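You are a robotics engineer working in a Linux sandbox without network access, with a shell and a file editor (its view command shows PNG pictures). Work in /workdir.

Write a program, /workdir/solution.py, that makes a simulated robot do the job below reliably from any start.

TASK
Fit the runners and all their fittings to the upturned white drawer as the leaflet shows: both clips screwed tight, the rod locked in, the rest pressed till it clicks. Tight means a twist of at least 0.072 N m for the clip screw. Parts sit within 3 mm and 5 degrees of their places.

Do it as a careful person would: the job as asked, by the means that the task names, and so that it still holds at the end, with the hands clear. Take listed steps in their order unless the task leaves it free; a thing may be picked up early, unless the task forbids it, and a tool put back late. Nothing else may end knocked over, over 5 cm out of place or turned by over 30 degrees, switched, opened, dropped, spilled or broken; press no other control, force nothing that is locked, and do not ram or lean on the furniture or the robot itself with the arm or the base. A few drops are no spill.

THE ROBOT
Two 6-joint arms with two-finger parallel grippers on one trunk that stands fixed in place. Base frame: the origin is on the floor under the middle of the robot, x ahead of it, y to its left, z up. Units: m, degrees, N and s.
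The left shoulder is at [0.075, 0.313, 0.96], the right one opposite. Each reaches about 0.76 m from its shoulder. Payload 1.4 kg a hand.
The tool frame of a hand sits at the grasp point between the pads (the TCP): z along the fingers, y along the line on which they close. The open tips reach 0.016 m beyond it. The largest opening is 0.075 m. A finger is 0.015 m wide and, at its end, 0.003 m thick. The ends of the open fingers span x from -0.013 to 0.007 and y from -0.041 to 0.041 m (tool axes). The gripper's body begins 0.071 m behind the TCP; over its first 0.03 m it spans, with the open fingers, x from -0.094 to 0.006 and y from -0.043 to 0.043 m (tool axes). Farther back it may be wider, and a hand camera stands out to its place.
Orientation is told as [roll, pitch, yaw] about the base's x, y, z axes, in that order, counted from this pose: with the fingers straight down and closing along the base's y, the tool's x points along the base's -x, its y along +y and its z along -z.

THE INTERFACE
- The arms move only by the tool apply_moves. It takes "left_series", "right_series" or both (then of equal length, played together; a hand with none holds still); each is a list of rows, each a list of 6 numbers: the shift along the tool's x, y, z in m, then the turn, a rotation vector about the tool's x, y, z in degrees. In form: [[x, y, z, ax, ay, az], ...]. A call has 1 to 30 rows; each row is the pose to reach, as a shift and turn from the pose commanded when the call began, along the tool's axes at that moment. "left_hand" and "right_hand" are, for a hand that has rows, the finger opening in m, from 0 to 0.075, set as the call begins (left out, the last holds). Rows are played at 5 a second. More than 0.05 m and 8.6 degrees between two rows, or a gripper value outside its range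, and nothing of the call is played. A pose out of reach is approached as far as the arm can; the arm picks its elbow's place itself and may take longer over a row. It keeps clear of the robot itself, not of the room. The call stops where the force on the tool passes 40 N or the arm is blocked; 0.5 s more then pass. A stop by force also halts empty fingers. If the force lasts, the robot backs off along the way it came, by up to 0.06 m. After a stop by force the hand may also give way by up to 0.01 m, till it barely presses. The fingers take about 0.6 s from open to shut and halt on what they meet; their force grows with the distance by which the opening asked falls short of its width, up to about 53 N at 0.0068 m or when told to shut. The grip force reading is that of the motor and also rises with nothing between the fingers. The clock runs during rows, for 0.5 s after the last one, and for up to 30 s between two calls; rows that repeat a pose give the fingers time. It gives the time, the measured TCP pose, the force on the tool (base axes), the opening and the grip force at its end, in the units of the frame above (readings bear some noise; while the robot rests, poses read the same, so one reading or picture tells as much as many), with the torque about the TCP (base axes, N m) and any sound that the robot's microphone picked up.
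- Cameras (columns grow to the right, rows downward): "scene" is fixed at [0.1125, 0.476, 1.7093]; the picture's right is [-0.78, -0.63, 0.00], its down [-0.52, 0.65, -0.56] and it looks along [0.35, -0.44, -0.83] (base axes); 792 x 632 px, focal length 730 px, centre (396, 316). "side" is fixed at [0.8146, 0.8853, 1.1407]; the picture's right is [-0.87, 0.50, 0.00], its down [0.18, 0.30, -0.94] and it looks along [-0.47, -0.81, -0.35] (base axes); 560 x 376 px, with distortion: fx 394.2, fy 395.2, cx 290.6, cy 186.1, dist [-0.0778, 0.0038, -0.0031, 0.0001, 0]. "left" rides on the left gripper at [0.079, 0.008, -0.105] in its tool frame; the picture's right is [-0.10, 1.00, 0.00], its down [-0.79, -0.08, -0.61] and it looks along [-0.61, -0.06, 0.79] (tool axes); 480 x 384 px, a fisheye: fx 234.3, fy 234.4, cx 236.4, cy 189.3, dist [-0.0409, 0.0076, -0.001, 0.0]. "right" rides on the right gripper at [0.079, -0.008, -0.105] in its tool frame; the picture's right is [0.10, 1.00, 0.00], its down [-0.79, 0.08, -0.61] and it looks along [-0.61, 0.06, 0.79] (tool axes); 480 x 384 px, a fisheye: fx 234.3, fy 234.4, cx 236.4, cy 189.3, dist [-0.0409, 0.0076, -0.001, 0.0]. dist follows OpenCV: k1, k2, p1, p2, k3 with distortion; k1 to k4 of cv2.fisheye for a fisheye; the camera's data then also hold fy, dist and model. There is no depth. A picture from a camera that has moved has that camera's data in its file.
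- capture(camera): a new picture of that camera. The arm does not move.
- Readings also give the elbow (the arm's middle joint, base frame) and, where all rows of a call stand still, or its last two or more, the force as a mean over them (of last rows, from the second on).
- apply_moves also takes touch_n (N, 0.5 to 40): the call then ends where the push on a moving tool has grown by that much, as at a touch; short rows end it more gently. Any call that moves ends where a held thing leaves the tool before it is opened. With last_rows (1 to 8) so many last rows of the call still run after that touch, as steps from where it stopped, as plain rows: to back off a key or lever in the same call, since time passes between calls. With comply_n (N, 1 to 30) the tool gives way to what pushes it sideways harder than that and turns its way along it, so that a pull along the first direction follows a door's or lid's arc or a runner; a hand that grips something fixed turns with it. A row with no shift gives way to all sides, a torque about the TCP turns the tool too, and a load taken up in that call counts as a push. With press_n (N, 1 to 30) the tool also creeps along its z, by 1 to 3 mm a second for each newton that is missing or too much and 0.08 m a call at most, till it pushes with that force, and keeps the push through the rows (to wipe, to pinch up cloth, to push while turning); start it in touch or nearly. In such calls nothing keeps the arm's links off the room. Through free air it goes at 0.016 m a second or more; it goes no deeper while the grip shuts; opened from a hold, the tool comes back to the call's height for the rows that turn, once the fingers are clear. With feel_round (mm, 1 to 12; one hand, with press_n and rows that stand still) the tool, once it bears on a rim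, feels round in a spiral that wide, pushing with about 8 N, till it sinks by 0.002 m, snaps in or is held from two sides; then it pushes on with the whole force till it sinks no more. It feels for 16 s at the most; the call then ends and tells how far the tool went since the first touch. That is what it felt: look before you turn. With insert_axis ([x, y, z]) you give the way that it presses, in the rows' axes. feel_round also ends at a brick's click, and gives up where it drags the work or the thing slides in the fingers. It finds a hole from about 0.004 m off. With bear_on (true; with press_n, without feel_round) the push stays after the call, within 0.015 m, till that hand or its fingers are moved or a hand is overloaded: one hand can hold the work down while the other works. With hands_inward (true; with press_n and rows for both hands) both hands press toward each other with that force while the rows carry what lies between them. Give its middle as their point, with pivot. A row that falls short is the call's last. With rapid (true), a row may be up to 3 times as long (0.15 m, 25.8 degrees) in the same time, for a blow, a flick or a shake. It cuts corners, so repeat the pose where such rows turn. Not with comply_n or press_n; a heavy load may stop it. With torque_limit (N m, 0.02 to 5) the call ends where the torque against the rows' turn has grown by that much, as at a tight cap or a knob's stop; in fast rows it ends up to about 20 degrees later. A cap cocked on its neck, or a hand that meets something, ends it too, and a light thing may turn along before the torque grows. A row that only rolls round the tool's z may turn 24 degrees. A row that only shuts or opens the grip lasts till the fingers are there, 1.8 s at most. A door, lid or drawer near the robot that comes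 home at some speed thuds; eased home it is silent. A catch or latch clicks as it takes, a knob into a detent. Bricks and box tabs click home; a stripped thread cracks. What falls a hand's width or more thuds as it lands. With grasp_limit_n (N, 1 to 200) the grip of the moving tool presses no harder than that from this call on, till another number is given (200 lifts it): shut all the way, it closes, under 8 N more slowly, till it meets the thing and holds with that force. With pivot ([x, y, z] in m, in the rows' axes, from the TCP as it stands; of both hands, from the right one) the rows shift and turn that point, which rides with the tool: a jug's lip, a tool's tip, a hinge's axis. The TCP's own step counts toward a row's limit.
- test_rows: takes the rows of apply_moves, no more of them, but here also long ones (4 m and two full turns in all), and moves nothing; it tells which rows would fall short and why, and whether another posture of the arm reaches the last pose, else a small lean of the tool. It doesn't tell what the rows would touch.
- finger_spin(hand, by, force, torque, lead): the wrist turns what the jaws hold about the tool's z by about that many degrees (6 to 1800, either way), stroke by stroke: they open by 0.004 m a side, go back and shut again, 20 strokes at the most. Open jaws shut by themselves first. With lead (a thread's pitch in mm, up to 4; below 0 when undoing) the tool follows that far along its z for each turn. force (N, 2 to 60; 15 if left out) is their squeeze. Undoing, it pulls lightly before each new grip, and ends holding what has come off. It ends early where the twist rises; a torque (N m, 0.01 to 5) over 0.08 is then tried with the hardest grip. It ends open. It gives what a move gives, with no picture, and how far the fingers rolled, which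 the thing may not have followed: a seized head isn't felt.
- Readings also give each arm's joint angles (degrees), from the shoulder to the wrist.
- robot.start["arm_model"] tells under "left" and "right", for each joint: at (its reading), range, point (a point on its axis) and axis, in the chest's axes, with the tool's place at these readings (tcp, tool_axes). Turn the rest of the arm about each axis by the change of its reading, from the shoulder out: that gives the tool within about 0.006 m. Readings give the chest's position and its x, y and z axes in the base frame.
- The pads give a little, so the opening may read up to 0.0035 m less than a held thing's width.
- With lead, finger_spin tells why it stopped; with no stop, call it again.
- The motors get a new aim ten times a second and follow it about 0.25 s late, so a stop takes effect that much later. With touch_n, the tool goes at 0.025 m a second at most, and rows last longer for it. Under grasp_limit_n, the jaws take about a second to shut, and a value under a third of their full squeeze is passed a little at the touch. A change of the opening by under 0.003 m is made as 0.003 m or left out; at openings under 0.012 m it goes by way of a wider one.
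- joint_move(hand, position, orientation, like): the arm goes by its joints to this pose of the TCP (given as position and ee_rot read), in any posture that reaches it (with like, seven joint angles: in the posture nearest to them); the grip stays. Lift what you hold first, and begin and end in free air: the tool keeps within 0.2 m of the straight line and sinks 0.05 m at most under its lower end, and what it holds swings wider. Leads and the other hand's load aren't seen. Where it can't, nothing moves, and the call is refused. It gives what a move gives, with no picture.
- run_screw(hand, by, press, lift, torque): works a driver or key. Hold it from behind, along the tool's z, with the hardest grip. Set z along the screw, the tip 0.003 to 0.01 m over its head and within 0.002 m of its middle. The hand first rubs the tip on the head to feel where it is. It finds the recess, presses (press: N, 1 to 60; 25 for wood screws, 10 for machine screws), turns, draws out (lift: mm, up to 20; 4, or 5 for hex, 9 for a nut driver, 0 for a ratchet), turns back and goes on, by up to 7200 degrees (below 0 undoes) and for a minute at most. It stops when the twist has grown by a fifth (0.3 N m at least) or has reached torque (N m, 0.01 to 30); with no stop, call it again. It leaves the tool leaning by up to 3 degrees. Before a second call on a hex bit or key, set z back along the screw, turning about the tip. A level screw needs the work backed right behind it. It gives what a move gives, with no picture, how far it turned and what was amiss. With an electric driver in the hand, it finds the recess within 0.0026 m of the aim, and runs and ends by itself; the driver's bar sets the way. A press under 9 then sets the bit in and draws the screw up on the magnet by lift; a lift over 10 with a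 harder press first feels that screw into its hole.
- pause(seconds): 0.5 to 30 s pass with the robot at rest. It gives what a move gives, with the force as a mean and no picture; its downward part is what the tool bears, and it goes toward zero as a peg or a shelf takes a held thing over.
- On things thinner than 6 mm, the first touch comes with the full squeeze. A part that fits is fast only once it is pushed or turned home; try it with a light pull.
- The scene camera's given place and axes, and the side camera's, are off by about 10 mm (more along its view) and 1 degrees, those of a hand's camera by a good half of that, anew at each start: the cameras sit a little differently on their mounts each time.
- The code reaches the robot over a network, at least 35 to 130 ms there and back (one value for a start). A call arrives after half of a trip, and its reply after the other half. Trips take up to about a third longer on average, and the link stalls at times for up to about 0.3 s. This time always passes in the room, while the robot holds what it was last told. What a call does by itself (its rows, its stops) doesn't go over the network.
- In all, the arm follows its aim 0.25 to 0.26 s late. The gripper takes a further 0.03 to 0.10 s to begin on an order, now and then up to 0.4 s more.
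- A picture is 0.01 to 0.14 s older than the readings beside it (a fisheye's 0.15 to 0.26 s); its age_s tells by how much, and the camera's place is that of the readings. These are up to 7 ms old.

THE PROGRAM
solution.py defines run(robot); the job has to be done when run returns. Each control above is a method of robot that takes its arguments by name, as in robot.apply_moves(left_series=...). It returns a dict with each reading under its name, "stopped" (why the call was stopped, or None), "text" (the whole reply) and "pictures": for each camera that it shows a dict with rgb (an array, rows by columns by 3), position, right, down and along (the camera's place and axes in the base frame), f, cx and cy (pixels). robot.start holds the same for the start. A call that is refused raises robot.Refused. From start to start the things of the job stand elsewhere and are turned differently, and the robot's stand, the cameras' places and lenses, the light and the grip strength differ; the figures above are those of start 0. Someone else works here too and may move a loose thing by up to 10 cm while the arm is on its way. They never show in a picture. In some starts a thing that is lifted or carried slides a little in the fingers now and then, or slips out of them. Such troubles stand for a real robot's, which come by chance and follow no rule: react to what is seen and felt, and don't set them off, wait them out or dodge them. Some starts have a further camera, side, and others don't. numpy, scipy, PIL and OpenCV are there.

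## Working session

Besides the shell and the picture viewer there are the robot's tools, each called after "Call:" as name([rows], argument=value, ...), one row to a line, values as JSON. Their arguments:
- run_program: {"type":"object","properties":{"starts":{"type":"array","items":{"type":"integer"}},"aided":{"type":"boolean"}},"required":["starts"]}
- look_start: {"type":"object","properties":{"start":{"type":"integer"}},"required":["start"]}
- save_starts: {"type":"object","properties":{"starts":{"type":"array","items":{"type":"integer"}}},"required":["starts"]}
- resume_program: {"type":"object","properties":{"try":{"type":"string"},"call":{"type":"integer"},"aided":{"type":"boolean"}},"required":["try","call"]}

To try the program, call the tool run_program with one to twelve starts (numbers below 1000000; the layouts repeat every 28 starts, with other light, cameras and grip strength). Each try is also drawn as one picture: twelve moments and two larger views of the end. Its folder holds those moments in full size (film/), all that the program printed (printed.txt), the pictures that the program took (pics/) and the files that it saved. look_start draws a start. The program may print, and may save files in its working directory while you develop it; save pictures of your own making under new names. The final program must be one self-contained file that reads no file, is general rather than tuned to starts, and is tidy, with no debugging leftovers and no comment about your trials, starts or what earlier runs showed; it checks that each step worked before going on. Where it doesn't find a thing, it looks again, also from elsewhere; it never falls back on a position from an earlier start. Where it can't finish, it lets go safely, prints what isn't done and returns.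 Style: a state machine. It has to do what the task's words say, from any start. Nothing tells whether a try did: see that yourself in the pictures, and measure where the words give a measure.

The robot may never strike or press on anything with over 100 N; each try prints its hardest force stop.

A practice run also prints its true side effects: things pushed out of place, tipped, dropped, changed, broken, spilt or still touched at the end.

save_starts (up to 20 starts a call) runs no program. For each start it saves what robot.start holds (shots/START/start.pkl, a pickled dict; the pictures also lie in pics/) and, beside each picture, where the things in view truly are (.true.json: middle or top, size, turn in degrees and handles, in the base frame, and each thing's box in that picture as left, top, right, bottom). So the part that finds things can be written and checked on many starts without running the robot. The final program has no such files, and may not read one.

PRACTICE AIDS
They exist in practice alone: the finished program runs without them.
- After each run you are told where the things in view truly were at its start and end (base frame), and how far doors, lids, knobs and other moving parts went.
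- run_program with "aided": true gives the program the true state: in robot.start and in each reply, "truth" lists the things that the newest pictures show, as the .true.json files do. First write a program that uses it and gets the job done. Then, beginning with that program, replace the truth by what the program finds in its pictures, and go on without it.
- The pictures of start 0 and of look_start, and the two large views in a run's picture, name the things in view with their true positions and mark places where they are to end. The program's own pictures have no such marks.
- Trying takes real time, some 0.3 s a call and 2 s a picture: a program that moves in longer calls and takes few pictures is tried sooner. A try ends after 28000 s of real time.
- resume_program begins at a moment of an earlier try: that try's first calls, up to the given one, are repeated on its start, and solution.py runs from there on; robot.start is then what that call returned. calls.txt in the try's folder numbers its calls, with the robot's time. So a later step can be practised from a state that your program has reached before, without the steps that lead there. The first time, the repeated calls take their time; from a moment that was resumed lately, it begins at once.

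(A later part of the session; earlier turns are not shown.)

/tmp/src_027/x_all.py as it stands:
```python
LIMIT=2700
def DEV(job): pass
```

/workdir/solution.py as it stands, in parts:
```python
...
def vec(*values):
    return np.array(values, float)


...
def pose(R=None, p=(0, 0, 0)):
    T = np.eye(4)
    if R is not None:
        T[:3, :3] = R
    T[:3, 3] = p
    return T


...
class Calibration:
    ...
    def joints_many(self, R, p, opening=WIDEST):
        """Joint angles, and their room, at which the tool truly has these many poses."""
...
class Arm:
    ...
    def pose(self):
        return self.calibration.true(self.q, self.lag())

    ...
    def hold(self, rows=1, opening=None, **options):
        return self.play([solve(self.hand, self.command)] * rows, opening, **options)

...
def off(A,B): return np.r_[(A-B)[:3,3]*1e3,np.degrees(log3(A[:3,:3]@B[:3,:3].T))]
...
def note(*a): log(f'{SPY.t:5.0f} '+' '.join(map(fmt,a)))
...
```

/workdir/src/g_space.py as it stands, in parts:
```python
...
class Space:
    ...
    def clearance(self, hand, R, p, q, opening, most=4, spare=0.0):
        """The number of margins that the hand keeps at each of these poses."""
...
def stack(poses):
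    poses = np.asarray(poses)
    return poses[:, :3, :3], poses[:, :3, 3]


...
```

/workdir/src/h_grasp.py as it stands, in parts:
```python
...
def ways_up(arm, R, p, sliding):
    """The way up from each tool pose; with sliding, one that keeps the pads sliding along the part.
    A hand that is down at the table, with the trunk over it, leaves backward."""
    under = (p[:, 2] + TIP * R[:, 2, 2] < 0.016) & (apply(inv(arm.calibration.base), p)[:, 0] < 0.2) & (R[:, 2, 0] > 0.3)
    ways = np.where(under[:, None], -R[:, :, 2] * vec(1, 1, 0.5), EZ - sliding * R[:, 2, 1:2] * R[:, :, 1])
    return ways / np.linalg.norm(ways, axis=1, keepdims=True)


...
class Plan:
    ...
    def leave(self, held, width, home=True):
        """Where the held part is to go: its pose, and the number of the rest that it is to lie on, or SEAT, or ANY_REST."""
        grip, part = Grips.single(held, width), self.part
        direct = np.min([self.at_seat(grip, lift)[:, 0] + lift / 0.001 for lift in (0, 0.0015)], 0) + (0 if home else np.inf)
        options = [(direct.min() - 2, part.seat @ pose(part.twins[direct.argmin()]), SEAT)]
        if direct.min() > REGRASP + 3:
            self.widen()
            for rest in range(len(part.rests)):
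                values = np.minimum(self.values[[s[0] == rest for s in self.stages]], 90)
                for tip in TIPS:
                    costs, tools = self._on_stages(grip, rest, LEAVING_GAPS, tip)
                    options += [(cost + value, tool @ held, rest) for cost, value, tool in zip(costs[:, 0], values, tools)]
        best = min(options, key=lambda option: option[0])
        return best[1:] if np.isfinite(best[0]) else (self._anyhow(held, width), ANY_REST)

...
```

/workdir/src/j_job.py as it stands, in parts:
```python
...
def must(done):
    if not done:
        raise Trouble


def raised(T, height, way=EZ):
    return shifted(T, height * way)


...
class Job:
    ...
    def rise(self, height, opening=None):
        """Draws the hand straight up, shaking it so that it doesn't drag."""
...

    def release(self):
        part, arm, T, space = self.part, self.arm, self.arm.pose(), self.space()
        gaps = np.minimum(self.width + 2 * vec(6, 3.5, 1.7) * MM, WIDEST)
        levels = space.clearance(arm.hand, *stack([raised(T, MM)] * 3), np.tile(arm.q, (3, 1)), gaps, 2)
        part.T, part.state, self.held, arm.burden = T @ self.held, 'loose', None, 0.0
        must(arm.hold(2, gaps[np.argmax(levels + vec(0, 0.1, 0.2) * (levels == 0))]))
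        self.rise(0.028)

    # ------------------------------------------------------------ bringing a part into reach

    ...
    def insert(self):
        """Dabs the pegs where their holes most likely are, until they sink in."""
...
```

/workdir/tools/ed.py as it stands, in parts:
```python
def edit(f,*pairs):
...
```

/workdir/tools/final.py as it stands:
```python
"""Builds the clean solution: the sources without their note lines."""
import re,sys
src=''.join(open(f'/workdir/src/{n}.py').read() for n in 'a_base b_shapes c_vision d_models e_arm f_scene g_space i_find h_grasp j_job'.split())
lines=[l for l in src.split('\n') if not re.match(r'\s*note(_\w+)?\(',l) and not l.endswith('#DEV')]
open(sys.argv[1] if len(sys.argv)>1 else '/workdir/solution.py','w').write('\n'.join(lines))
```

```bash
cd /workdir; cat src/e_arm.py | sed -n 150,330p; cat src/x_all.py; cat tools/sv.py | head -30
```

```text
        slope = (room[1:] - room[0]) / 0.1
        return q + PLAY * slope * np.clip(-room[0], 0, 0.008) / (slope @ slope + 1e-6)

    def play(self, path, opening=None, **options):
        """Commands these joint angles in turn, one a row; tells whether it got to the end.
        It goes on past a few rows that fall somewhat short, as they do next to the trunk."""
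        poses = [forward(self.hand, self.allowed(q, opening or self.width)) for q in path]
        if opening is not None:
            self.opening = options[self.hand + '_hand'] = float(np.clip(opening, 0, WIDEST))
        shorts = 0
        while poses:
            rows = spaced([self.command] + poses, 3 if options.get('rapid') else 1)
            rows, poses = rows[:31], rows[31:]
            self.take(self.robot.apply_moves(**{self.hand + '_series': rows_of(rows[0], rows[1:])}, **options))
            self.command = rows[-1]
            if self.reply['stopped']:
                self.command, self.adrift = self.read, True
                return False
            remarks = ' '.join(str(value) for name, value in self.reply.items() if 'out of reach' in name)
            short = re.search(r'row (\d+).*?short by (\d+\.?\d*)', remarks)
            if short:
                row, lack = int(short[1]), float(short[2])
                self.command = blend(rows[row], rows[row - 1], min(lack / (gap(rows[row], rows[row - 1])[0] + 1e-9), 1))
                poses, shorts = rows[row + 1:] + poses, shorts + 1
                self.adrift |= shorts > 3
                if shorts > 8 or lack > (0.032 if poses else 0.005):
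                    self.way_back = [solve(self.hand, T) for T in rows[row - 1::-1][:2]]
                    return False
        return True

    def back_off(self):
        """Comes to rest after a stop; from a row that fell short, it goes back along the way it came."""
        path, self.way_back = self.way_back, []
        self.play(path + (path[-1:] or [solve(self.hand, self.command)]) * 3)

    def hold(self, rows=1, opening=None, **options):
        return self.play([solve(self.hand, self.command)] * rows, opening, **options)

    def flex(self, q, force, point):
        """How far the joints give under a force at a point of the tool."""
        lever = forward(self.hand, q)[:3, :3] @ point
        return jacobian(self.hand, q).T @ np.r_[force, np.cross(lever, force)] / SPRING

    def aim(self, q):
        """The command under which the arm, with what it carries, rests at these joint angles."""
        return q - self.bias - self.flex(q, -self.burden * EZ, self.burden_at)

    def led(self, path):
        """Rows along these joint angles in which each joint's command leads it by its friction's play."""
        return [self.aim(q) + play_at(q) * np.clip((q - before) / 0.003, -1, 1) for before, q in zip([self.q] + path, path)]

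    def glide(self, goals, opening=None):
        """Goes through these joint angles, straight in joint space."""
        path, q = [], self.q
        for goal in goals:
            middle = [forward(self.hand, q + (goal - q) * s) for s in (0, 0.5, 1)]
            shift, swing = np.add(gap(*middle[:2]), gap(*middle[1:]))
            n = int(max(shift / 0.04, swing / 7.5, np.abs(goal - q).max() / 0.2)) + 1
            path += [q + (goal - q) * (i + 1) / n for i in range(n)]
            q = goal
        path = self.led(path)
        done = self.play(path + path[-1:] * 2, opening)
        self.adrift |= np.abs((self.q - q) / play_at(q)).max() > 4.5
        return done

    @staticmethod
    def shaken(centres, sizes, joints=1):
        """Rows that swing the joints about these centres, by so many times their friction's play."""
        return [q + joints * SHAKE * np.sign(size) * (play + (abs(size) - 1) * PLAY ** 2 / play)
                for q, size, play in zip(centres, sizes, map(play_at, centres)) for _ in (0, 1)]

    def through(self, poses, force=0.0):
        """Rows that lead through these true poses, swinging so that friction doesn't bend the way; the fingertips bear down by force."""
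        path = [self.pushing(T, -force * EZ, apply(T, TIP * EZ)) for T in poses]
        return self.shaken(path, 1.25 * (-1.0) ** np.arange(len(poses), 0, -1))

    def settle(self, T, by=(), opening=None, first=(), **options):
        """Comes to rest at the true pose T in free air, by way of some poses."""
        q = self.aim(self.joints_for(T))
        return self.play(list(first) + self.through(by) + self.shaken([q] * 3, SWINGS) + [q], opening, **options)

    def anchor(self, T):
        """Finds what the arm is commanded after a stop, from where it comes to rest when it is sent to T in free air.
        A large correction that doesn't help is taken back, as something then holds the arm."""
        goal, changes, last = self.joints_for(T), np.zeros(6), np.inf
        for _ in range(4):
            rests = []
            for way in (-1, 1, -1, 1):
                if not self.play(self.shaken([self.aim(goal)] * 3, way * vec(*SWINGS)) + [self.aim(goal)]):
                    return False
                rests.append(self.q)
            miss = np.mean(rests, 0) - goal
            miss *= miss ** 2 / (miss ** 2 + (0.2 * play_at(goal)) ** 2)
            size = gap(forward(self.hand, goal + miss), forward(self.hand, goal))[0]
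            note('anchor', np.degrees(np.mean(rests, 0) - goal) * 10, size * 1e3)
            held_up = size > max(0.7 * last, 0.007)
            self.command = forward(self.hand, solve(self.hand, self.command) + (-changes if held_up else miss))
            changes, last, self.adrift = changes + miss, size, size > 0.007
            if held_up or not self.adrift:
                break
        return not self.adrift

    def adapt(self, T, gain):
        """Learns from where the arm has come to rest, sent to T, what its command is off by."""
        miss = np.clip(self.q - self.joints_for(T), -0.5 * PLAY, 0.5 * PLAY)
        self.bias = self.bias + gain * (miss + 0.5 * (USUAL_BIAS - self.bias))

    def trimming(self, goal, point, free):
        """What the free joints must add to the goal to bring the tool's point there while the others stay where they stuck,
        and by how much the point misses if the shoulder alone moves."""
        J, excess = jacobian(self.hand, goal), self.calibration.excess(self.q, self.lag(), goal)
        J[:3] += np.cross(J[3:].T, forward(self.hand, goal)[:3, :3] @ point).T
        J *= vec(1, 1, 0.3 + 0.7 * free[1], 0.02, 0.02, 0.05)[:, None]
        miss = J @ excess
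        return np.linalg.lstsq(J * free, -J @ (excess * (1 - free)), rcond=1e-6)[0], norm(miss - J[:, 1] * miss[2] / J[2, 1])

    def trim(self, T):
        """Brings the fingertips to where they are at the pose T by the wrist alone."""
        goal = self.joints_for(T)
        q = np.where(WRIST_JOINTS, self.aim(goal) + self.trimming(goal, TIP * EZ, WRIST_JOINTS)[0], solve(self.hand, self.command))
        return self.play(self.shaken([q] * 3, SWINGS, WRIST_JOINTS) + [q])

    def land(self, T, point, force, by=()):
        """Shakes the hand to rest just over the pose T, lowers it by the shoulder alone and bears on lightly at the point."""
        goal, point = self.joints_for(T), apply(inv(T), point)
        lower = SHOULDER / -jacobian(self.hand, goal)[2, 1]
        over, down = self.aim(goal) - 0.0035 * lower, 0.0045 * lower + SHOULDER * play_at(goal)
        if not self.play(self.through(by) + self.shaken([over] * 3, SWINGS) + [over]):
            return False
        change, miss = self.trimming(goal, point, WRIST_JOINTS + SHOULDER)
        rows, down = [], down + change * SHOULDER
        if miss > 0.0006:
            over = over + change * WRIST_JOINTS
            rows = self.shaken([over] * 3, SWINGS, WRIST_JOINTS)
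        load, wrist = self.flex(goal, -force * EZ, point), WRIST_JOINTS * SHAKE * PLAY
        bearing = [over + down + share * load + swing * wrist for share, swing in ((0.6, 1), (1, 1), (1, -1), (1, -1), (1, 0))]
        return self.play(rows + [over + 0.6 * down, over + down] + bearing)

    def miss(self, T):
        return apply(self.pose(), TIP * EZ) - apply(T, TIP * EZ)

    def pushing(self, T, force, point):
        """The command that makes the tool, held at T, push with this force through this point."""
        q = self.joints_for(T)
        return self.aim(q) + self.flex(q, force, apply(inv(T), point))

    def give(self, T, way, point):
        """How far the command runs ahead of the tool for each newton of a firm push."""
        idle, firm = (forward(self.hand, self.pushing(T, force * way, point))[:3, 3] for force in (0, 20))
        return self.calibration.base[:3, :3] @ (firm - idle) / 20

    def view(self):
        reply = self.robot.capture(camera=self.hand)
        self.listen(reply)
        view = View(reply['pictures'][self.hand])
        view.T = self.pose() @ self.mount
        view.own, view.others = self.gripper.bodies(self.width, inv(self.mount)), [Body(TRUNK, self.calibration.base)]
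        return view

    def find_mount(self, picture):
        """Takes the camera's true place on the gripper from the outlines of the fingers; tells how well they fit."""
        view, bodies = View(picture), self.gripper.bodies(self.width)
        view.T = self.gripper.camera
        eye, prior = view.T[:3, 3], stiffness((0.004, 0.004, 0.009), 0.45, view.T[:3, :3])
        fit = max((Fit([view], bodies, [], eye, prior, start, (6, 4, 2.5, 1.5, 1.5)) for start in best_moves(view, bodies, eye, prior)),
                  key=lambda fit: fit.score)
        self.mount = inv(fit.M) @ view.T
        return fit.score
LIMIT=4200
def DEV(job): pass
"""sv.py run_start cols scale n1 n2 ...: logged views with the model's outline"""
import sys;sys.path.insert(0,'/workdir/tools');from dev import *
load('a_base','b_shapes','c_vision','d_models','e_arm','f_scene','g_space')
folder='/workdir/runs/'+sys.argv[1];L=logged(folder);scene=Scene();ims=[]
for a in sys.argv[4:]:
    n=int(a.rstrip('r'));v,d=view_of(folder,n,L);scene_of(scene,d)
    B=scene.landmarks()+scene.bodies('loose','set')
    if d['held'] is not None: B.append([p for p in scene.parts if p.name==d['part']][0].body(d['tool']@d['held']))
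    im=draw(v,[] if a.endswith('r') else [outline(v,B,v.riders())[::2]],float(sys.argv[3]));cv2.putText(im,a,(3,14),0,0.5,(0,255,0),1);ims.append(im)
grid(ims,int(sys.argv[2]))
```

```bash
cd /workdir; export OMP_NUM_THREADS=1; cat > /tmp/e1.py <<'E'
import sys;sys.path.insert(0,'tools');from ed import edit
edit('j_job.py',
("""    def release(self):
        part, arm, T, space = self.part, self.arm, self.arm.pose(), self.space()
""","""    def release(self):
        \"\"\"Opens the fingers and draws them off. One that lies under the part drags it along for a while, so it is drawn farther.\"\"\"
        part, arm, T, space = self.part, self.arm, self.arm.pose(), self.space()
        heights = 0.028 + 0.009 * np.arange(6 if abs(T[2, 1]) > 0.7 else 1)
        R, p = stack([raised(T, h, ways_up(arm, *stack([T]), True)[0]) for h in heights])
        q, room = arm.calibration.joints_many(R, p, self.width + 0.012)
        free = np.cumprod((room > 0) & (space.clearance(arm.hand, R, p, q, self.width + 0.012, 2) > 0)).sum()
"""),
("""        must(arm.hold(2, gaps[np.argmax(levels + vec(0, 0.1, 0.2) * (levels == 0))]))
        self.rise(0.028)
""","""        must(arm.hold(2, gaps[np.argmax(levels + vec(0, 0.1, 0.2) * (levels == 0))]))
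        note('release', len(heights), free, arm.opening - self.width)
        self.rise(heights[max(free - 1, 0)])
"""))
edit('h_grasp.py',
("values = np.minimum(self.values[[s[0] == rest for s in self.stages]], 90)","values = np.minimum(self.values[[s[0] == rest for s in self.stages]], 900)"),
("""                    options += [(cost + value, tool @ held, rest) for cost, value, tool in zip(costs[:, 0], values, tools)]
""","""                    options += [(cost + value, tool @ held, rest) for cost, value, tool in zip(costs[:, 0], values, tools)]
"""))
E
python /tmp/e1.py; grep -n "def clearance" -A32 src/g_space.py; cat > src/x_one.py <<'E'
LIMIT=900
def DEV(job):
    job.order=[p for p in job.order if p.name=='left runner']
E
sh build.sh i_find h_grasp j_job x_dev x_run x_one; python -m py_compile solution.py
```

```text
104:    def clearance(self, hand, R, p, q, opening, most=4, spare=0.0):
105-        """The number of margins that the hand keeps at each of these poses."""
106-        opening = np.broadcast_to(opening, len(p))
107-        centres, sizes = balls_at(hand, R, p, q), np.array([0, 1, 1, 2, 2, 2])
108-        over = centres[..., 2] - self.coarse.ravel()[self.cells(centres, 4) + sizes * self.coarse[0].size] * 1e-4
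109-        kept = np.minimum(np.take(BALL_LEVELS, np.searchsorted(BALL_MARGINS, (over.min(1) - spare) / MM)), most)
110-        for rows in (SKIN[:TIP_SKIN], SKIN[TIP_SKIN:]):
111-            alive = np.flatnonzero(kept)
112-            for i in np.array_split(alive, 1 + len(alive) // 2000):
113-                kept[i] = np.minimum(kept[i], self.levels(skin_at(R[i], p[i], opening[i], rows), rows[:, 4].astype(np.int32), most))
114-        return kept
115-
116-    def sight(self, eyes, point):
117-        """Whether the point can be seen from each of these places."""
118-        s = np.r_[np.arange(0.004, 0.04, 0.004), np.arange(0.04, 0.2, 0.01)]
119-        ways = (eyes - point) / np.linalg.norm(eyes - point, axis=1, keepdims=True)
120-        line = point + ways[:, None] * s[:, None]
121-        return (line[..., 2] > self.height(line)).all(1)
122-
123-
124-def stack(poses):
125-    poses = np.asarray(poses)
126-    return poses[:, :3, :3], poses[:, :3, 3]
127-
128-
129-def route(arm, space, goal, load=None):
130-    """Joint angles to pass on the way to the joint angles goal, clear of everything; load is points in the tool frame."""
131-    hand, start, opening = arm.hand, arm.q, max(arm.opening, arm.width)
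132-
133-    def raised(q, height, back):
134-        T = forward(hand, q)
135-        inward = unit((shoulder(hand) - T[:3, 3]) * vec(1, 1, 0))
136-        return np.clip(solve(hand, shifted(T, height * EZ + back * inward)), FLOOR + 0.06, HIGH - 0.06)
```

```bash
cd /workdir; export OMP_NUM_THREADS=1; python tools/final.py /tmp/clean.py; python -m py_compile /tmp/clean.py; wc /tmp/clean.py; awk 'length>140' /tmp/clean.py; python -m pyflakes /tmp/clean.py 2>&1 | head; grep -n "note\|told\|DEV\|truth" /tmp/clean.py
```

```text
  3166  22134 167228 /tmp/clean.py
python3.13: No module named pyflakes
1186:        """Takes in that the board has slid by M, and with it the frame in which all is told."""
1244:    """The covariance of a shift and turn about one point, told about another."""
3114:        """The twist with which the screw resists, told by the torque and by how much farther the wrist trails in the grip."""
```

Call:
run_program(starts=[659,687,715], aided=true)

```text
start 659: the program ran to its end; ended at 914 s after 439 calls; force stops 0; side effects: none; picture: runs/041_start659/film.png
truly, at the start (base frame, m): left locking clip middle [0.238, 0.27, 0.741], turned -90.0 degrees; right locking clip middle [0.238, -0.3, 0.741], turned -90.0 degrees; pinion rod middle [0.353, 0.381, 0.756], turned 0.0 degrees; clip screw middle [0.218, 0.33, 0.739], turned -90.0 degrees; release lever middle [0.322, 0.27, 0.743], turned -90.0 degrees; height wheel middle [0.278, 0.431, 0.731], turned -2.0 degrees; left runner middle [0.561, 0.352, 0.733], turned -178.0 degrees; end buffer middle [0.328, 0.33, 0.741], turned -90.0 degrees; soft close damper middle [0.418, 0.26, 0.743], turned -90.0 degrees; white rod bearing middle [0.393, 0.315, 0.746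], turned -90.0 degrees; rod lock middle [0.458, 0.315, 0.74], turned -90.0 degrees; clip screw middle [0.218, -0.36, 0.739], turned -90.0 degrees; release lever middle [0.322, -0.3, 0.743], turned -90.0 degrees; height wheel middle [0.273, -0.36, 0.739], turned -90.0 degrees; right runner middle [0.353, -0.227, 0.754], turned -90.0 degrees; end buffer middle [0.374, -0.457, 0.728], turned 48.0 degrees
truly, at the end (base frame, m): left locking clip middle [0.238, 0.27, 0.741], turned -90.0 degrees; right locking clip middle [0.238, -0.3, 0.741], turned -90.0 degrees; pinion rod middle [0.353, 0.38, 0.756], turned 0.0 degrees; clip screw middle [0.218, 0.33, 0.739], turned -90.0 degrees; release lever middle [0.322, 0.27, 0.743], turned -90.0 degrees; height wheel middle [0.278, 0.431, 0.731], turned -2.0 degrees; left runner middle [0.342, 0.519, 0.733], turned 91.0 degrees; end buffer middle [0.328, 0.33, 0.741], turned -90.0 degrees; soft close damper middle [0.419, 0.26, 0.743], turned -90.0 degrees; white rod bearing middle [0.393, 0.315, 0.746], turned -90.0 degrees; rod lock middle [0.458, 0.315, 0.74], turned -90.0 degrees; clip screw middle [0.218, -0.36, 0.739], turned -90.0 degrees; release lever middle [0.322, -0.3, 0.743], turned -90.0 degrees; height wheel middle [0.273, -0.36, 0.739], turned -90.0 degrees; right runner middle [0.353, -0.227, 0.754], turned -90.0 degrees; end buffer middle [0.374, -0.457, 0.728], turned 48.0 degrees
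left: ['left runner'] troubles 0 sim 914 calls 439 real 660 cpu 80 rss 37

start 687: the program ran to its end; ended at 927 s after 417 calls; force stops 0; side effects: none; picture: runs/041_start687/film.png
truly, at the start (base frame, m): left locking clip middle [0.238, 0.27, 0.741], turned -90.0 degrees; right locking clip middle [0.238, -0.3, 0.741], turned -90.0 degrees; pinion rod middle [0.353, 0.38, 0.756], turned 0.0 degrees; clip screw middle [0.218, 0.33, 0.739], turned -90.0 degrees; release lever middle [0.322, 0.27, 0.743], turned -90.0 degrees; height wheel middle [0.278, 0.431, 0.731], turned -2.0 degrees; left runner middle [0.561, 0.352, 0.733], turned -178.0 degrees; end buffer middle [0.328, 0.33, 0.741], turned -90.0 degrees; soft close damper middle [0.419, 0.26, 0.743], turned -90.0 degrees; white rod bearing middle [0.393, 0.315, 0.746], turned -90.0 degrees; rod lock middle [0.458, 0.315, 0.74], turned -90.0 degrees; clip screw middle [0.218, -0.36, 0.739], turned -90.0 degrees; release lever middle [0.322, -0.3, 0.743], turned -90.0 degrees; height wheel middle [0.273, -0.36, 0.739], turned -90.0 degrees; right runner middle [0.353, -0.227, 0.754], turned -90.0 degrees; end buffer middle [0.374, -0.457, 0.728], turned 48.0 degrees
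truly, at the end (base frame, m): left locking clip middle [0.238, 0.27, 0.741], turned -90.0 degrees; right locking clip middle [0.238, -0.3, 0.741], turned -90.0 degrees; pinion rod middle [0.353, 0.38, 0.756], turned 0.0 degrees; clip screw middle [0.218, 0.33, 0.739], turned -90.0 degrees; release lever middle [0.322, 0.27, 0.743], turned -90.0 degrees; height wheel middle [0.278, 0.431, 0.731], turned -2.0 degrees; left runner middle [0.341, 0.517, 0.733], turned 88.0 degrees; end buffer middle [0.328, 0.33, 0.741], turned -90.0 degrees; soft close damper middle [0.419, 0.26, 0.743], turned -90.0 degrees; white rod bearing middle [0.393, 0.315, 0.746], turned -90.0 degrees; rod lock middle [0.458, 0.315, 0.74], turned -90.0 degrees; clip screw middle [0.218, -0.36, 0.739], turned -90.0 degrees; release lever middle [0.322, -0.3, 0.743], turned -90.0 degrees; height wheel middle [0.273, -0.36, 0.739], turned -90.0 degrees; right runner middle [0.353, -0.227, 0.754], turned -90.0 degrees; end buffer middle [0.374, -0.457, 0.728], turned 48.0 degrees
left: ['left runner'] troubles 0 sim 927 calls 417 real 635 cpu 77 rss 41

start 715: the program ran to its end; ended at 559 s after 261 calls; force stops 0; side effects: none; picture: runs/041_start715/film.png
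truly, at the start (base frame, m): left locking clip middle [0.238, 0.27, 0.741], turned -90.0 degrees; right locking clip middle [0.238, -0.3, 0.741], turned -90.0 degrees; pinion rod middle [0.353, 0.38, 0.756], turned 0.0 degrees; clip screw middle [0.218, 0.33, 0.739], turned -90.0 degrees; release lever middle [0.322, 0.27, 0.743], turned -90.0 degrees; height wheel middle [0.278, 0.431, 0.731], turned -2.0 degrees; left runner middle [0.561, 0.352, 0.733], turned -178.0 degrees; end buffer middle [0.328, 0.33, 0.741], turned -90.0 degrees; soft close damper middle [0.419, 0.26, 0.743], turned -90.0 degrees; white rod bearing middle [0.393, 0.315, 0.746], turned -90.0 degrees; rod lock middle [0.458, 0.315, 0.74], turned -90.0 degrees; clip screw middle [0.218, -0.36, 0.739], turned -90.0 degrees; release lever middle [0.322, -0.3, 0.743], turned -90.0 degrees; height wheel middle [0.273, -0.36, 0.739], turned -90.0 degrees; right runner middle [0.353, -0.227, 0.754], turned -90.0 degrees; end buffer middle [0.374, -0.457, 0.728], turned 48.0 degrees
truly, at the end (base frame, m): left locking clip middle [0.238, 0.27, 0.741], turned -90.0 degrees; right locking clip middle [0.238, -0.3, 0.741], turned -90.0 degrees; pinion rod middle [0.353, 0.38, 0.756], turned 0.0 degrees; release lever middle [0.322, 0.27, 0.743], turned -90.0 degrees; height wheel middle [0.278, 0.431, 0.731], turned -2.0 degrees; left runner middle [0.358, 0.099, 0.821], turned -90.0 degrees; end buffer middle [0.328, 0.33, 0.741], turned -90.0 degrees; soft close damper middle [0.419, 0.26, 0.743], turned -90.0 degrees; white rod bearing middle [0.393, 0.315, 0.746], turned -90.0 degrees; rod lock middle [0.458, 0.315, 0.74], turned -90.0 degrees; clip screw middle [0.218, -0.36, 0.739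], turned -90.0 degrees; release lever middle [0.322, -0.3, 0.743], turned -90.0 degrees; height wheel middle [0.273, -0.36, 0.739], turned -90.0 degrees; right runner middle [0.353, -0.227, 0.754], turned -90.0 degrees; end buffer middle [0.374, -0.457, 0.728], turned 48.0 degrees; soft close damper middle [0.549, -0.295, 0.728], turned -39.0 degrees
left: [] troubles 0 sim 559 calls 261 real 445 cpu 54 rss 49
```

```bash
cd /workdir; for s in 659 687 715; do echo "# $s"; grep -n "release\|leave\|laid\|take \|== " runs/041_start$s/log.txt | cut -c1-110 | awk '{$1="";print}' | paste - - - - - | sed 's/left runner//; s/\[[-0-9. ]*\] tilt/tilt/; s/take L//; s/w2[0-9] o[0-9]*//; s/c \[[-0-9. ]*\]//' | cut -c1-260; done
```

```text
# 659
 85 ==  loose 0 #51 tilt 90	 85  -0.0/45.8  lean10c cz-0.0 tip [-1.7 7.7 10.9] 	 106 leave (4 lean10c cz-0.0 [-30.0 241.1 31.0] tilt 90)	 118 release 1 1 0.012	 122 laid [-29.5 225.4 31.0] TRUE([-29.0 224.0 31.0] 104 90)
 128 ==  loose 1 #69 tilt 90	 128  -0.1/45.7  lean10c cz-0.0 tip [-1.7 3.7 10.9] 	 142 leave (1 lean72f cz1.0 [-10.0 548.2 41.2] tilt 162)	 156 release 6 0 0.012	 159 laid [-7.8 543.2 24.7] TRUE([-9.0 528.0 23.0] -94 175)
 167 ==  loose 2 #87 tilt 90	 167  -0.1/49.7  lean10c cz-0.0 tip [-1.7 3.7 10.9] 	 181 leave (1 lean72c cz1.0 [-10.0 548.2 41.2] tilt 162)	 195 release 6 0 0.012	 198 laid [-10.0 543.2 25.8] TRUE([-9.0 527.0 23.0] -92 176)
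 206 ==  loose 3 #104 tilt 90	 206  -0.1/57.7  lean10c cz-0.0 tip [-1.7 3.7 10.9] 	 220 leave (1 lean73c cz1.0 [-10.0 548.2 41.2] tilt 162)	 233 release 6 0 0.012	 236 laid [-8.1 544.3 25.0] TRUE([-9.0 528.0 23.0] -93 176)
 245 ==  loose 4 #121 tilt 90	 245  -0.1/65.7  lean10c cz-0.0 tip [-1.7 3.7 10.9] 	 260 leave (1 lean72c cz1.0 [-10.0 548.2 41.2] tilt 162)	 274 release 6 0 0.012	 277 laid [-6.4 542.9 24.9] TRUE([-8.0 527.0 23.0] -94 177)
 285 ==  loose 5 #139 tilt 90	 285  -0.1/73.7  lean10c cz-0.0 tip [-1.7 3.7 10.9] 	 299 leave (1 lean73c cz1.0 [-10.0 548.2 41.2] tilt 162)	 313 release 6 0 0.0034	 316 laid [-8.1 543.6 25.4] TRUE([-7.0 533.0 25.0] -93 161)
 325 ==  loose 6 #156 tilt 90	 325  -0.1/81.7  lean10c cz-0.0 tip [-1.7 3.7 10.9] 	 340 leave (4 lean10c cz0.0 [-30.0 241.1 31.0] tilt 90)	 352 release 1 1 0.012	 355 laid [-34.0 224.6 40.2] TRUE([-32.0 225.0 31.0] 102 90)
 361 ==  loose 7 #173 tilt 89	 361  -0.1/81.7  lean10c cz-0.0 tip [-1.7 3.7 10.9] 	 377 leave (4 lean10c cz0.0 [-30.0 241.1 31.0] tilt 90)	 386 release 1 1 0.012	 389 laid [-30.7 225.2 30.9] TRUE([-31.0 225.0 31.0] 105 90)
 395 ==  loose 8 #191 tilt 89	 395  -0.1/81.7  lean10c cz-0.0 tip [-1.7 3.7 10.9] 	 411 leave (4 lean10c cz0.0 [-30.0 241.1 31.0] tilt 90)	 420 release 1 1 0.012	 424 laid [-31.2 225.9 30.9] TRUE([-31.0 225.0 31.0] 105 90)
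 430 ==  loose 9 #209 tilt 89	 430  -0.1/81.7  lean10c cz-0.0 tip [-1.7 3.7 10.9] 	 444 leave (4 lean10c cz0.0 [-30.0 241.1 31.0] tilt 90)	 453 release 1 1 0.012	 456 laid [-30.9 226.5 31.2] TRUE([-31.0 225.0 31.0] 105 90)
 462 ==  loose 10 #226 tilt 90	 462  -0.1/81.7  lean10c cz-0.0 tip [-1.7 3.7 10.9] 	 478 leave (4 lean10c cz0.0 [-30.0 241.1 31.0] tilt 90)	 487 release 1 1 0.012	 490 laid [-30.6 225.4 31.0] TRUE([-30.0 225.0 31.0] 104 90)
 496 ==  loose 11 #244 tilt 90	 496  -0.1/81.7  lean10c cz-0.0 tip [-1.7 3.7 10.9] 	 509 leave (4 lean10c cz0.0 [-30.0 241.1 31.0] tilt 90)	 518 release 1 1 0.012	 521 laid [-30.4 226.5 30.9] TRUE([-30.0 225.0 31.0] 105 90)
 527 ==  loose 12 #260 tilt 90	 527  -0.1/81.7  lean10c cz-0.0 tip [-1.7 3.7 10.9] 	 542 leave (4 lean10c cz0.0 [-30.0 241.1 31.0] tilt 90)	 551 release 1 1 0.012	 554 laid [-31.7 225.3 31.1] TRUE([-31.0 225.0 31.0] 105 90)
 560 ==  loose 13 #277 tilt 89	 560  -0.1/81.7  lean10c cz-0.0 tip [-1.7 3.7 10.9] 	 574 leave (4 lean10c cz-0.0 [-30.0 241.1 31.0] tilt 90)	 583 release 1 1 0.012	 586 laid [-30.6 225.6 30.7] TRUE([-30.0 225.0 31.0] 104 90)
 593 ==  loose 14 #294 tilt 90	 593  -0.1/81.7  lean10c cz-0.0 tip [-1.7 3.7 10.9] 	 605 leave (4 lean10c cz0.0 [-30.0 241.1 31.0] tilt 90)	 613 release 1 1 0.012	 616 laid [-30.3 224.7 31.3] TRUE([-30.0 225.0 31.0] 104 90)
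 623 ==  loose 15 #310 tilt 90	 623  -0.1/81.7  lean9c cz-0.0 tip [-1.7 3.7 10.9] 	 634 leave (1 lean73c cz1.0 [-10.0 548.2 41.2] tilt 162)	 648 release 6 0 0.0034	 651 laid [-7.7 544.1 24.4] TRUE([-9.0 552.0 13.0] 87 90)
 663 ==  loose 16 #328 tilt 90	 663  -0.1/89.7  lean10c cz-0.0 tip [-1.7 3.7 10.9] 	 678 leave (4 lean10c cz0.0 [-30.0 241.1 31.0] tilt 90)	 690 release 1 1 0.012	 693 laid [-31.0 224.8 30.9] TRUE([-30.0 225.0 31.0] 104 90)
 699 ==  loose 17 #344 tilt 90	 699  -0.1/89.7  lean10c cz-0.0 tip [-1.7 3.7 10.9] 	 713 leave (4 lean10c cz0.0 [-30.0 241.1 31.0] tilt 90)	 722 release 1 1 0.012	 725 laid [-31.0 225.5 31.0] TRUE([-31.0 225.0 31.0] 105 90)
 742 ==  loose 18 #365 tilt 89	 742  -0.1/89.7  lean10c cz-0.0 tip [-1.7 3.7 10.9] 	 763 leave (1 lean72c cz1.0 [-10.0 548.2 41.2] tilt 162)	 776 release 6 0 0.012	 780 laid [-5.2 543.2 25.1] TRUE([-5.0 529.0 23.0] -93 176)
 788 ==  loose 19 #384 tilt 90	 788  -0.1/97.7  lean10c cz-0.0 tip [-1.7 3.7 10.9] 	 803 leave (1 lean72c cz1.0 [-10.0 548.2 41.2] tilt 162)	 817 release 6 0 0.012	 820 laid [-7.7 543.0 24.5] TRUE([-9.0 524.0 23.0] -92 174)
 828 ==  loose 20 #402 tilt 89	 828  -0.1/105.7  lean10c cz-0.0 tip [-1.7 3.7 10.9] 	 842 leave (1 lean72c cz1.0 [-10.0 548.2 41.2] tilt 162)	 856 release 6 0 0.012	 859 laid [-7.8 544.0 25.1] TRUE([-7.0 526.0 24.0] -91 171)
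 868 ==  loose 21 #419 tilt 90	 868  -0.1/113.7  lean10c cz-0.0 tip [-1.7 3.7 10.9] 	 884 leave (1 lean73c cz1.0 [-10.0 548.2 41.2] tilt 162)	 899 release 6 0 0.012	 902 laid [-8.2 543.5 25.2] TRUE([-7.0 526.0 24.0] -89 169)
# 687
 92 ==  loose 0 #56 tilt 90	 92  -0.0/45.8  lean10c cz-0.0 tip [-1.7 7.7 10.9] 	 112 leave (4 lean9c cz-0.0 [-30.0 241.1 31.0] tilt 90)	 125 release 1 1 0.012	 128 laid [-32.3 224.9 30.8] TRUE([-31.0 225.0 31.0] 102 90)
 134 ==  loose 1 #74 tilt 90	 134  -0.1/45.7  lean10c cz-0.0 tip [-1.7 3.7 10.9] 	 150 leave (1 lean73c cz1.0 [-10.0 548.2 41.2] tilt 162)	 164 release 6 0 0.0034	 168 laid [-6.1 542.7 24.0] TRUE([-5.0 545.0 13.0] 91 90)
 176 ==  loose 2 #93 tilt 89	 176  -0.1/49.7  lean10c cz-0.0 tip [-1.7 3.7 10.9] 	 193 leave (1 lean73c cz1.0 [-10.0 548.2 41.2] tilt 162)	 207 release 6 0 0.012	 210 laid [-8.8 543.7 23.8] TRUE([-9.0 529.0 23.0] -92 176)
 224 ==  loose 3 #113 tilt 90	 224  -0.1/57.7  lean9c cz-0.0 tip [-1.7 3.7 10.9] 	 246 leave (1 lean73c cz1.0 [-10.0 548.2 41.2] tilt 162)	 260 release 6 0 0.0034	 263 laid [-7.6 542.8 24.1] TRUE([-8.0 531.0 25.0] -90 162)
 271 ==  loose 4 #133 tilt 90	 271  -0.1/65.7  lean10c cz-0.0 tip [-1.7 3.7 10.9] 	 292 leave (4 lean10c cz-0.0 [-30.0 241.1 31.0] tilt 90)	 303 release 1 1 0.012	 306 laid [-30.7 225.6 31.1] TRUE([-30.0 225.0 31.0] 105 90)
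 312 ==  loose 5 #152 tilt 90	 312  -0.1/65.7  lean10c cz-0.0 tip [-1.7 3.7 10.9] 	 327 leave (4 lean10c cz0.0 [-30.0 241.1 31.0] tilt 90)	 336 release 1 1 0.012	 339 laid [-29.1 224.9 31.3] TRUE([-29.0 224.0 31.0] 104 90)
 345 ==  loose 6 #169 tilt 90	 345  -0.1/65.7  lean10c cz-0.0 tip [-1.7 3.7 10.9] 	 357 leave (1 lean73c cz1.0 [-10.0 548.2 41.2] tilt 162)	 372 release 6 0 0.012	 375 laid [-8.4 542.7 24.4] TRUE([-9.0 525.0 23.0] -90 174)
 383 ==  loose 7 #186 tilt 89	 383  -0.1/73.7  lean9c cz-0.0 tip [-1.7 3.7 10.9] 	 400 leave (1 lean72c cz1.0 [-10.0 548.2 41.2] tilt 162)	 414 release 6 0 0.0034	 417 laid [-8.2 543.6 24.6] TRUE([-8.0 530.0 24.0] -92 172)
 432 ==  loose 8 #206 tilt 90	 432  -0.1/81.7  lean10c cz-0.0 tip [-1.7 3.7 10.9] 	 445 leave (1 lean73c cz1.0 [-10.0 548.2 41.2] tilt 162)	 459 release 6 0 0.012	 462 laid [-9.0 543.5 24.4] TRUE([-11.0 525.0 23.0] -90 177)
 474 ==  loose 9 #224 tilt 90	 474  -0.1/89.7  lean9c cz0.0 tip [-1.7 3.7 10.9] 	 490 leave (4 lean10c cz-0.0 [-30.0 241.1 31.0] tilt 90)	 501 release 1 1 0.012	 504 laid [-31.4 226.1 31.5] TRUE([-31.0 225.0 31.0] 105 90)
 510 ==  loose 10 #240 tilt 90	 510  -0.1/89.7  lean10c cz-0.0 tip [-1.7 3.7 10.9] 	 526 leave (1 lean72c cz1.0 [-10.0 548.2 41.2] tilt 162)	 541 release 6 0 0.012	 544 laid [-7.1 543.9 25.6] TRUE([-5.0 529.0 24.0] -89 169)
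 552 ==  loose 11 #259 tilt 90	 552  -0.1/97.7  lean10c cz0.0 tip [-1.7 3.7 10.9] 	 573 leave (1 lean73c cz1.0 [-10.0 548.2 41.2] tilt 162)	 587 release 6 0 0.0034	 590 laid [-8.1 543.3 24.7] TRUE([-8.0 533.0 25.0] -91 163)
 598 ==  loose 12 #279 tilt 90	 598  -0.1/105.7  lean10c cz-0.0 tip [-1.7 3.7 10.9] 	 613 leave (1 lean72c cz1.0 [-10.0 548.2 41.2] tilt 162)	 628 release 6 0 0.0034	 631 laid [-6.2 544.2 25.9] TRUE([-3.0 535.0 25.0] -93 159)
 645 ==  loose 13 #298 tilt 90	 645  -0.1/113.7  lean10c cz-0.0 tip [-1.7 3.7 10.9] 	 662 leave (1 lean72c cz1.0 [-10.0 548.2 41.2] tilt 162)	 676 release 6 0 0.012	 679 laid [-7.2 543.3 25.2] TRUE([-5.0 527.0 24.0] -89 169)
 687 ==  loose 14 #317 tilt 89	 687  -0.1/121.7  lean9c cz-0.0 tip [-1.7 3.7 10.9] 	 706 leave (1 lean72c cz1.0 [-10.0 548.2 41.2] tilt 162)	 721 release 6 0 0.012	 724 laid [-8.5 543.0 24.5] TRUE([-10.0 528.0 24.0] -90 171)
 731 ==  loose 15 #336 tilt 90	 731  -0.1/129.7  lean9c cz0.0 tip [-1.7 3.7 10.9] 	 749 leave (1 lean72c cz1.0 [-10.0 548.2 41.2] tilt 162)	 762 release 6 0 0.012	 766 laid [-6.5 544.2 24.9] TRUE([-5.0 527.0 23.0] -92 177)
 778 ==  loose 16 #356 tilt 90	 778  -0.1/137.7  lean10c cz-0.0 tip [-1.7 3.7 10.9] 	 798 leave (1 lean72c cz1.0 [-10.0 548.2 41.2] tilt 162)	 812 release 6 0 0.012	 816 laid [-8.0 543.9 24.8] TRUE([-9.0 526.0 23.0] -91 174)
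 824 ==  loose 17 #376 tilt 90	 824  -0.1/145.7  lean10c cz-0.0 tip [-1.7 3.7 10.9] 	 839 leave (1 lean72c cz1.0 [-10.0 548.2 41.2] tilt 162)	 853 release 6 0 0.012	 856 laid [-8.5 543.4 24.5] TRUE([-8.0 527.0 23.0] -90 175)
 870 ==  loose 18 #395 tilt 90	 870  -0.1/153.7  lean10c cz-0.0 tip [-1.7 3.7 10.9] 	 883 leave (1 lean73c cz1.0 [-10.0 548.2 41.2] tilt 162)	 897 release 6 0 0.012	 900 laid [-7.6 544.1 24.6] TRUE([-7.0 526.0 24.0] -91 169)
# 715
 85 ==  loose 0 #51 tilt 89	 85  -0.0/45.8  lean10c cz-0.0 tip [-1.7 7.7 10.9] 	 99 leave (4 lean10c cz-0.0 [-30.0 241.1 31.0] tilt 90)	 112 release 1 1 0.012	 115 laid [-31.8 226.0 34.1] TRUE([-30.0 225.0 31.0] 104 90)
 121 ==  loose 1 #68 tilt 89	 121  -0.1/45.7  lean10c cz-0.0 tip [-1.7 3.7 10.9] 	 133 leave (1 lean72c cz1.0 [-10.0 548.2 41.2] tilt 162)	 148 release 6 0 0.0034	 151 laid [-7.1 544.6 24.1] TRUE([-2.0 554.0 13.0] 90 90)
 158 ==  loose 2 #85 tilt 90	 158  -0.1/49.7  lean9c cz-0.0 tip [-1.7 3.7 10.9] 	 176 leave (4 lean9c cz-0.0 [-30.0 241.1 31.0] tilt 90)	 188 release 1 1 0.012	 191 laid [-30.6 225.3 31.7] TRUE([-27.0 225.0 31.0] 104 90)
 197 ==  loose 3 #102 tilt 89	 197  -0.1/49.7  lean10c cz-0.0 tip [-1.7 3.7 10.9] 	 215 leave (1 lean72f cz1.0 [-10.0 548.2 41.2] tilt 162)	 229 release 6 0 0.0034	 232 laid [-8.1 543.5 23.8] TRUE([-7.0 530.0 24.0] -90 166)
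 257 ==  lost 4 #127 tilt 162	 269 == left runner loose 5 #133 [13.9 488.6 12.7] tilt 89	 269  -0.1/57.7  lean10c cz-0.0 tip [-1.7 3.7 10.9] 	 288 leave (4 lean10c cz0.0 [-30.0 241.1 31.0] tilt 90)	 298 release 1 1 0.012
 302 laid [-31.1 225.6 31.2] TRUE([-30.0 224.0 31.0] 104 90)	 308 ==  loose 6 #152 tilt 89	 308  -0.1/57.7  lean10c cz-0.0 tip [-1.7 3.7 10.9] 	 322 leave (1 lean72c cz1.0 [-10.0 548.2 41.2] tilt 162)	 336 release 6 0 0.0034
 339 laid [-9.1 542.8 24.2] TRUE([-6.0 532.0 25.0] -92 163)	 347 ==  loose 7 #170 tilt 90	 347  -0.1/65.7  lean9c cz-0.0 tip [-1.7 3.7 10.9] 	 370 leave (1 lean72f cz1.0 [-10.0 548.2 41.2] tilt 162)	 384 release 6 0 0.012
 387 laid [-8.0 542.2 25.6] TRUE([-9.0 531.0 23.0] -90 176)	 406 ==  loose 8 #195 tilt 90	 406  -0.1/10.9  lean0f cz-0.0 tip [-1.0 -3.9 10.9] 	 421 leave (3 lean49f cz0.8 [-13.6 538.8 10.0] tilt 41)	 433 release 6 6 0.007
 439 laid [-8.5 546.9 20.2] TRUE([-16.0 543.0 20.0] 60 22)	 445 ==  loose 9 #212 tilt 19	 445  1.5/2.2  lean28c cz0.3 tip [-23.4 0.0 17.5] 	 476 leave (-1 lean20c cz0.0 [5.0 114.0 85.0] tilt 0)	 552 release 1 1 0.012
```

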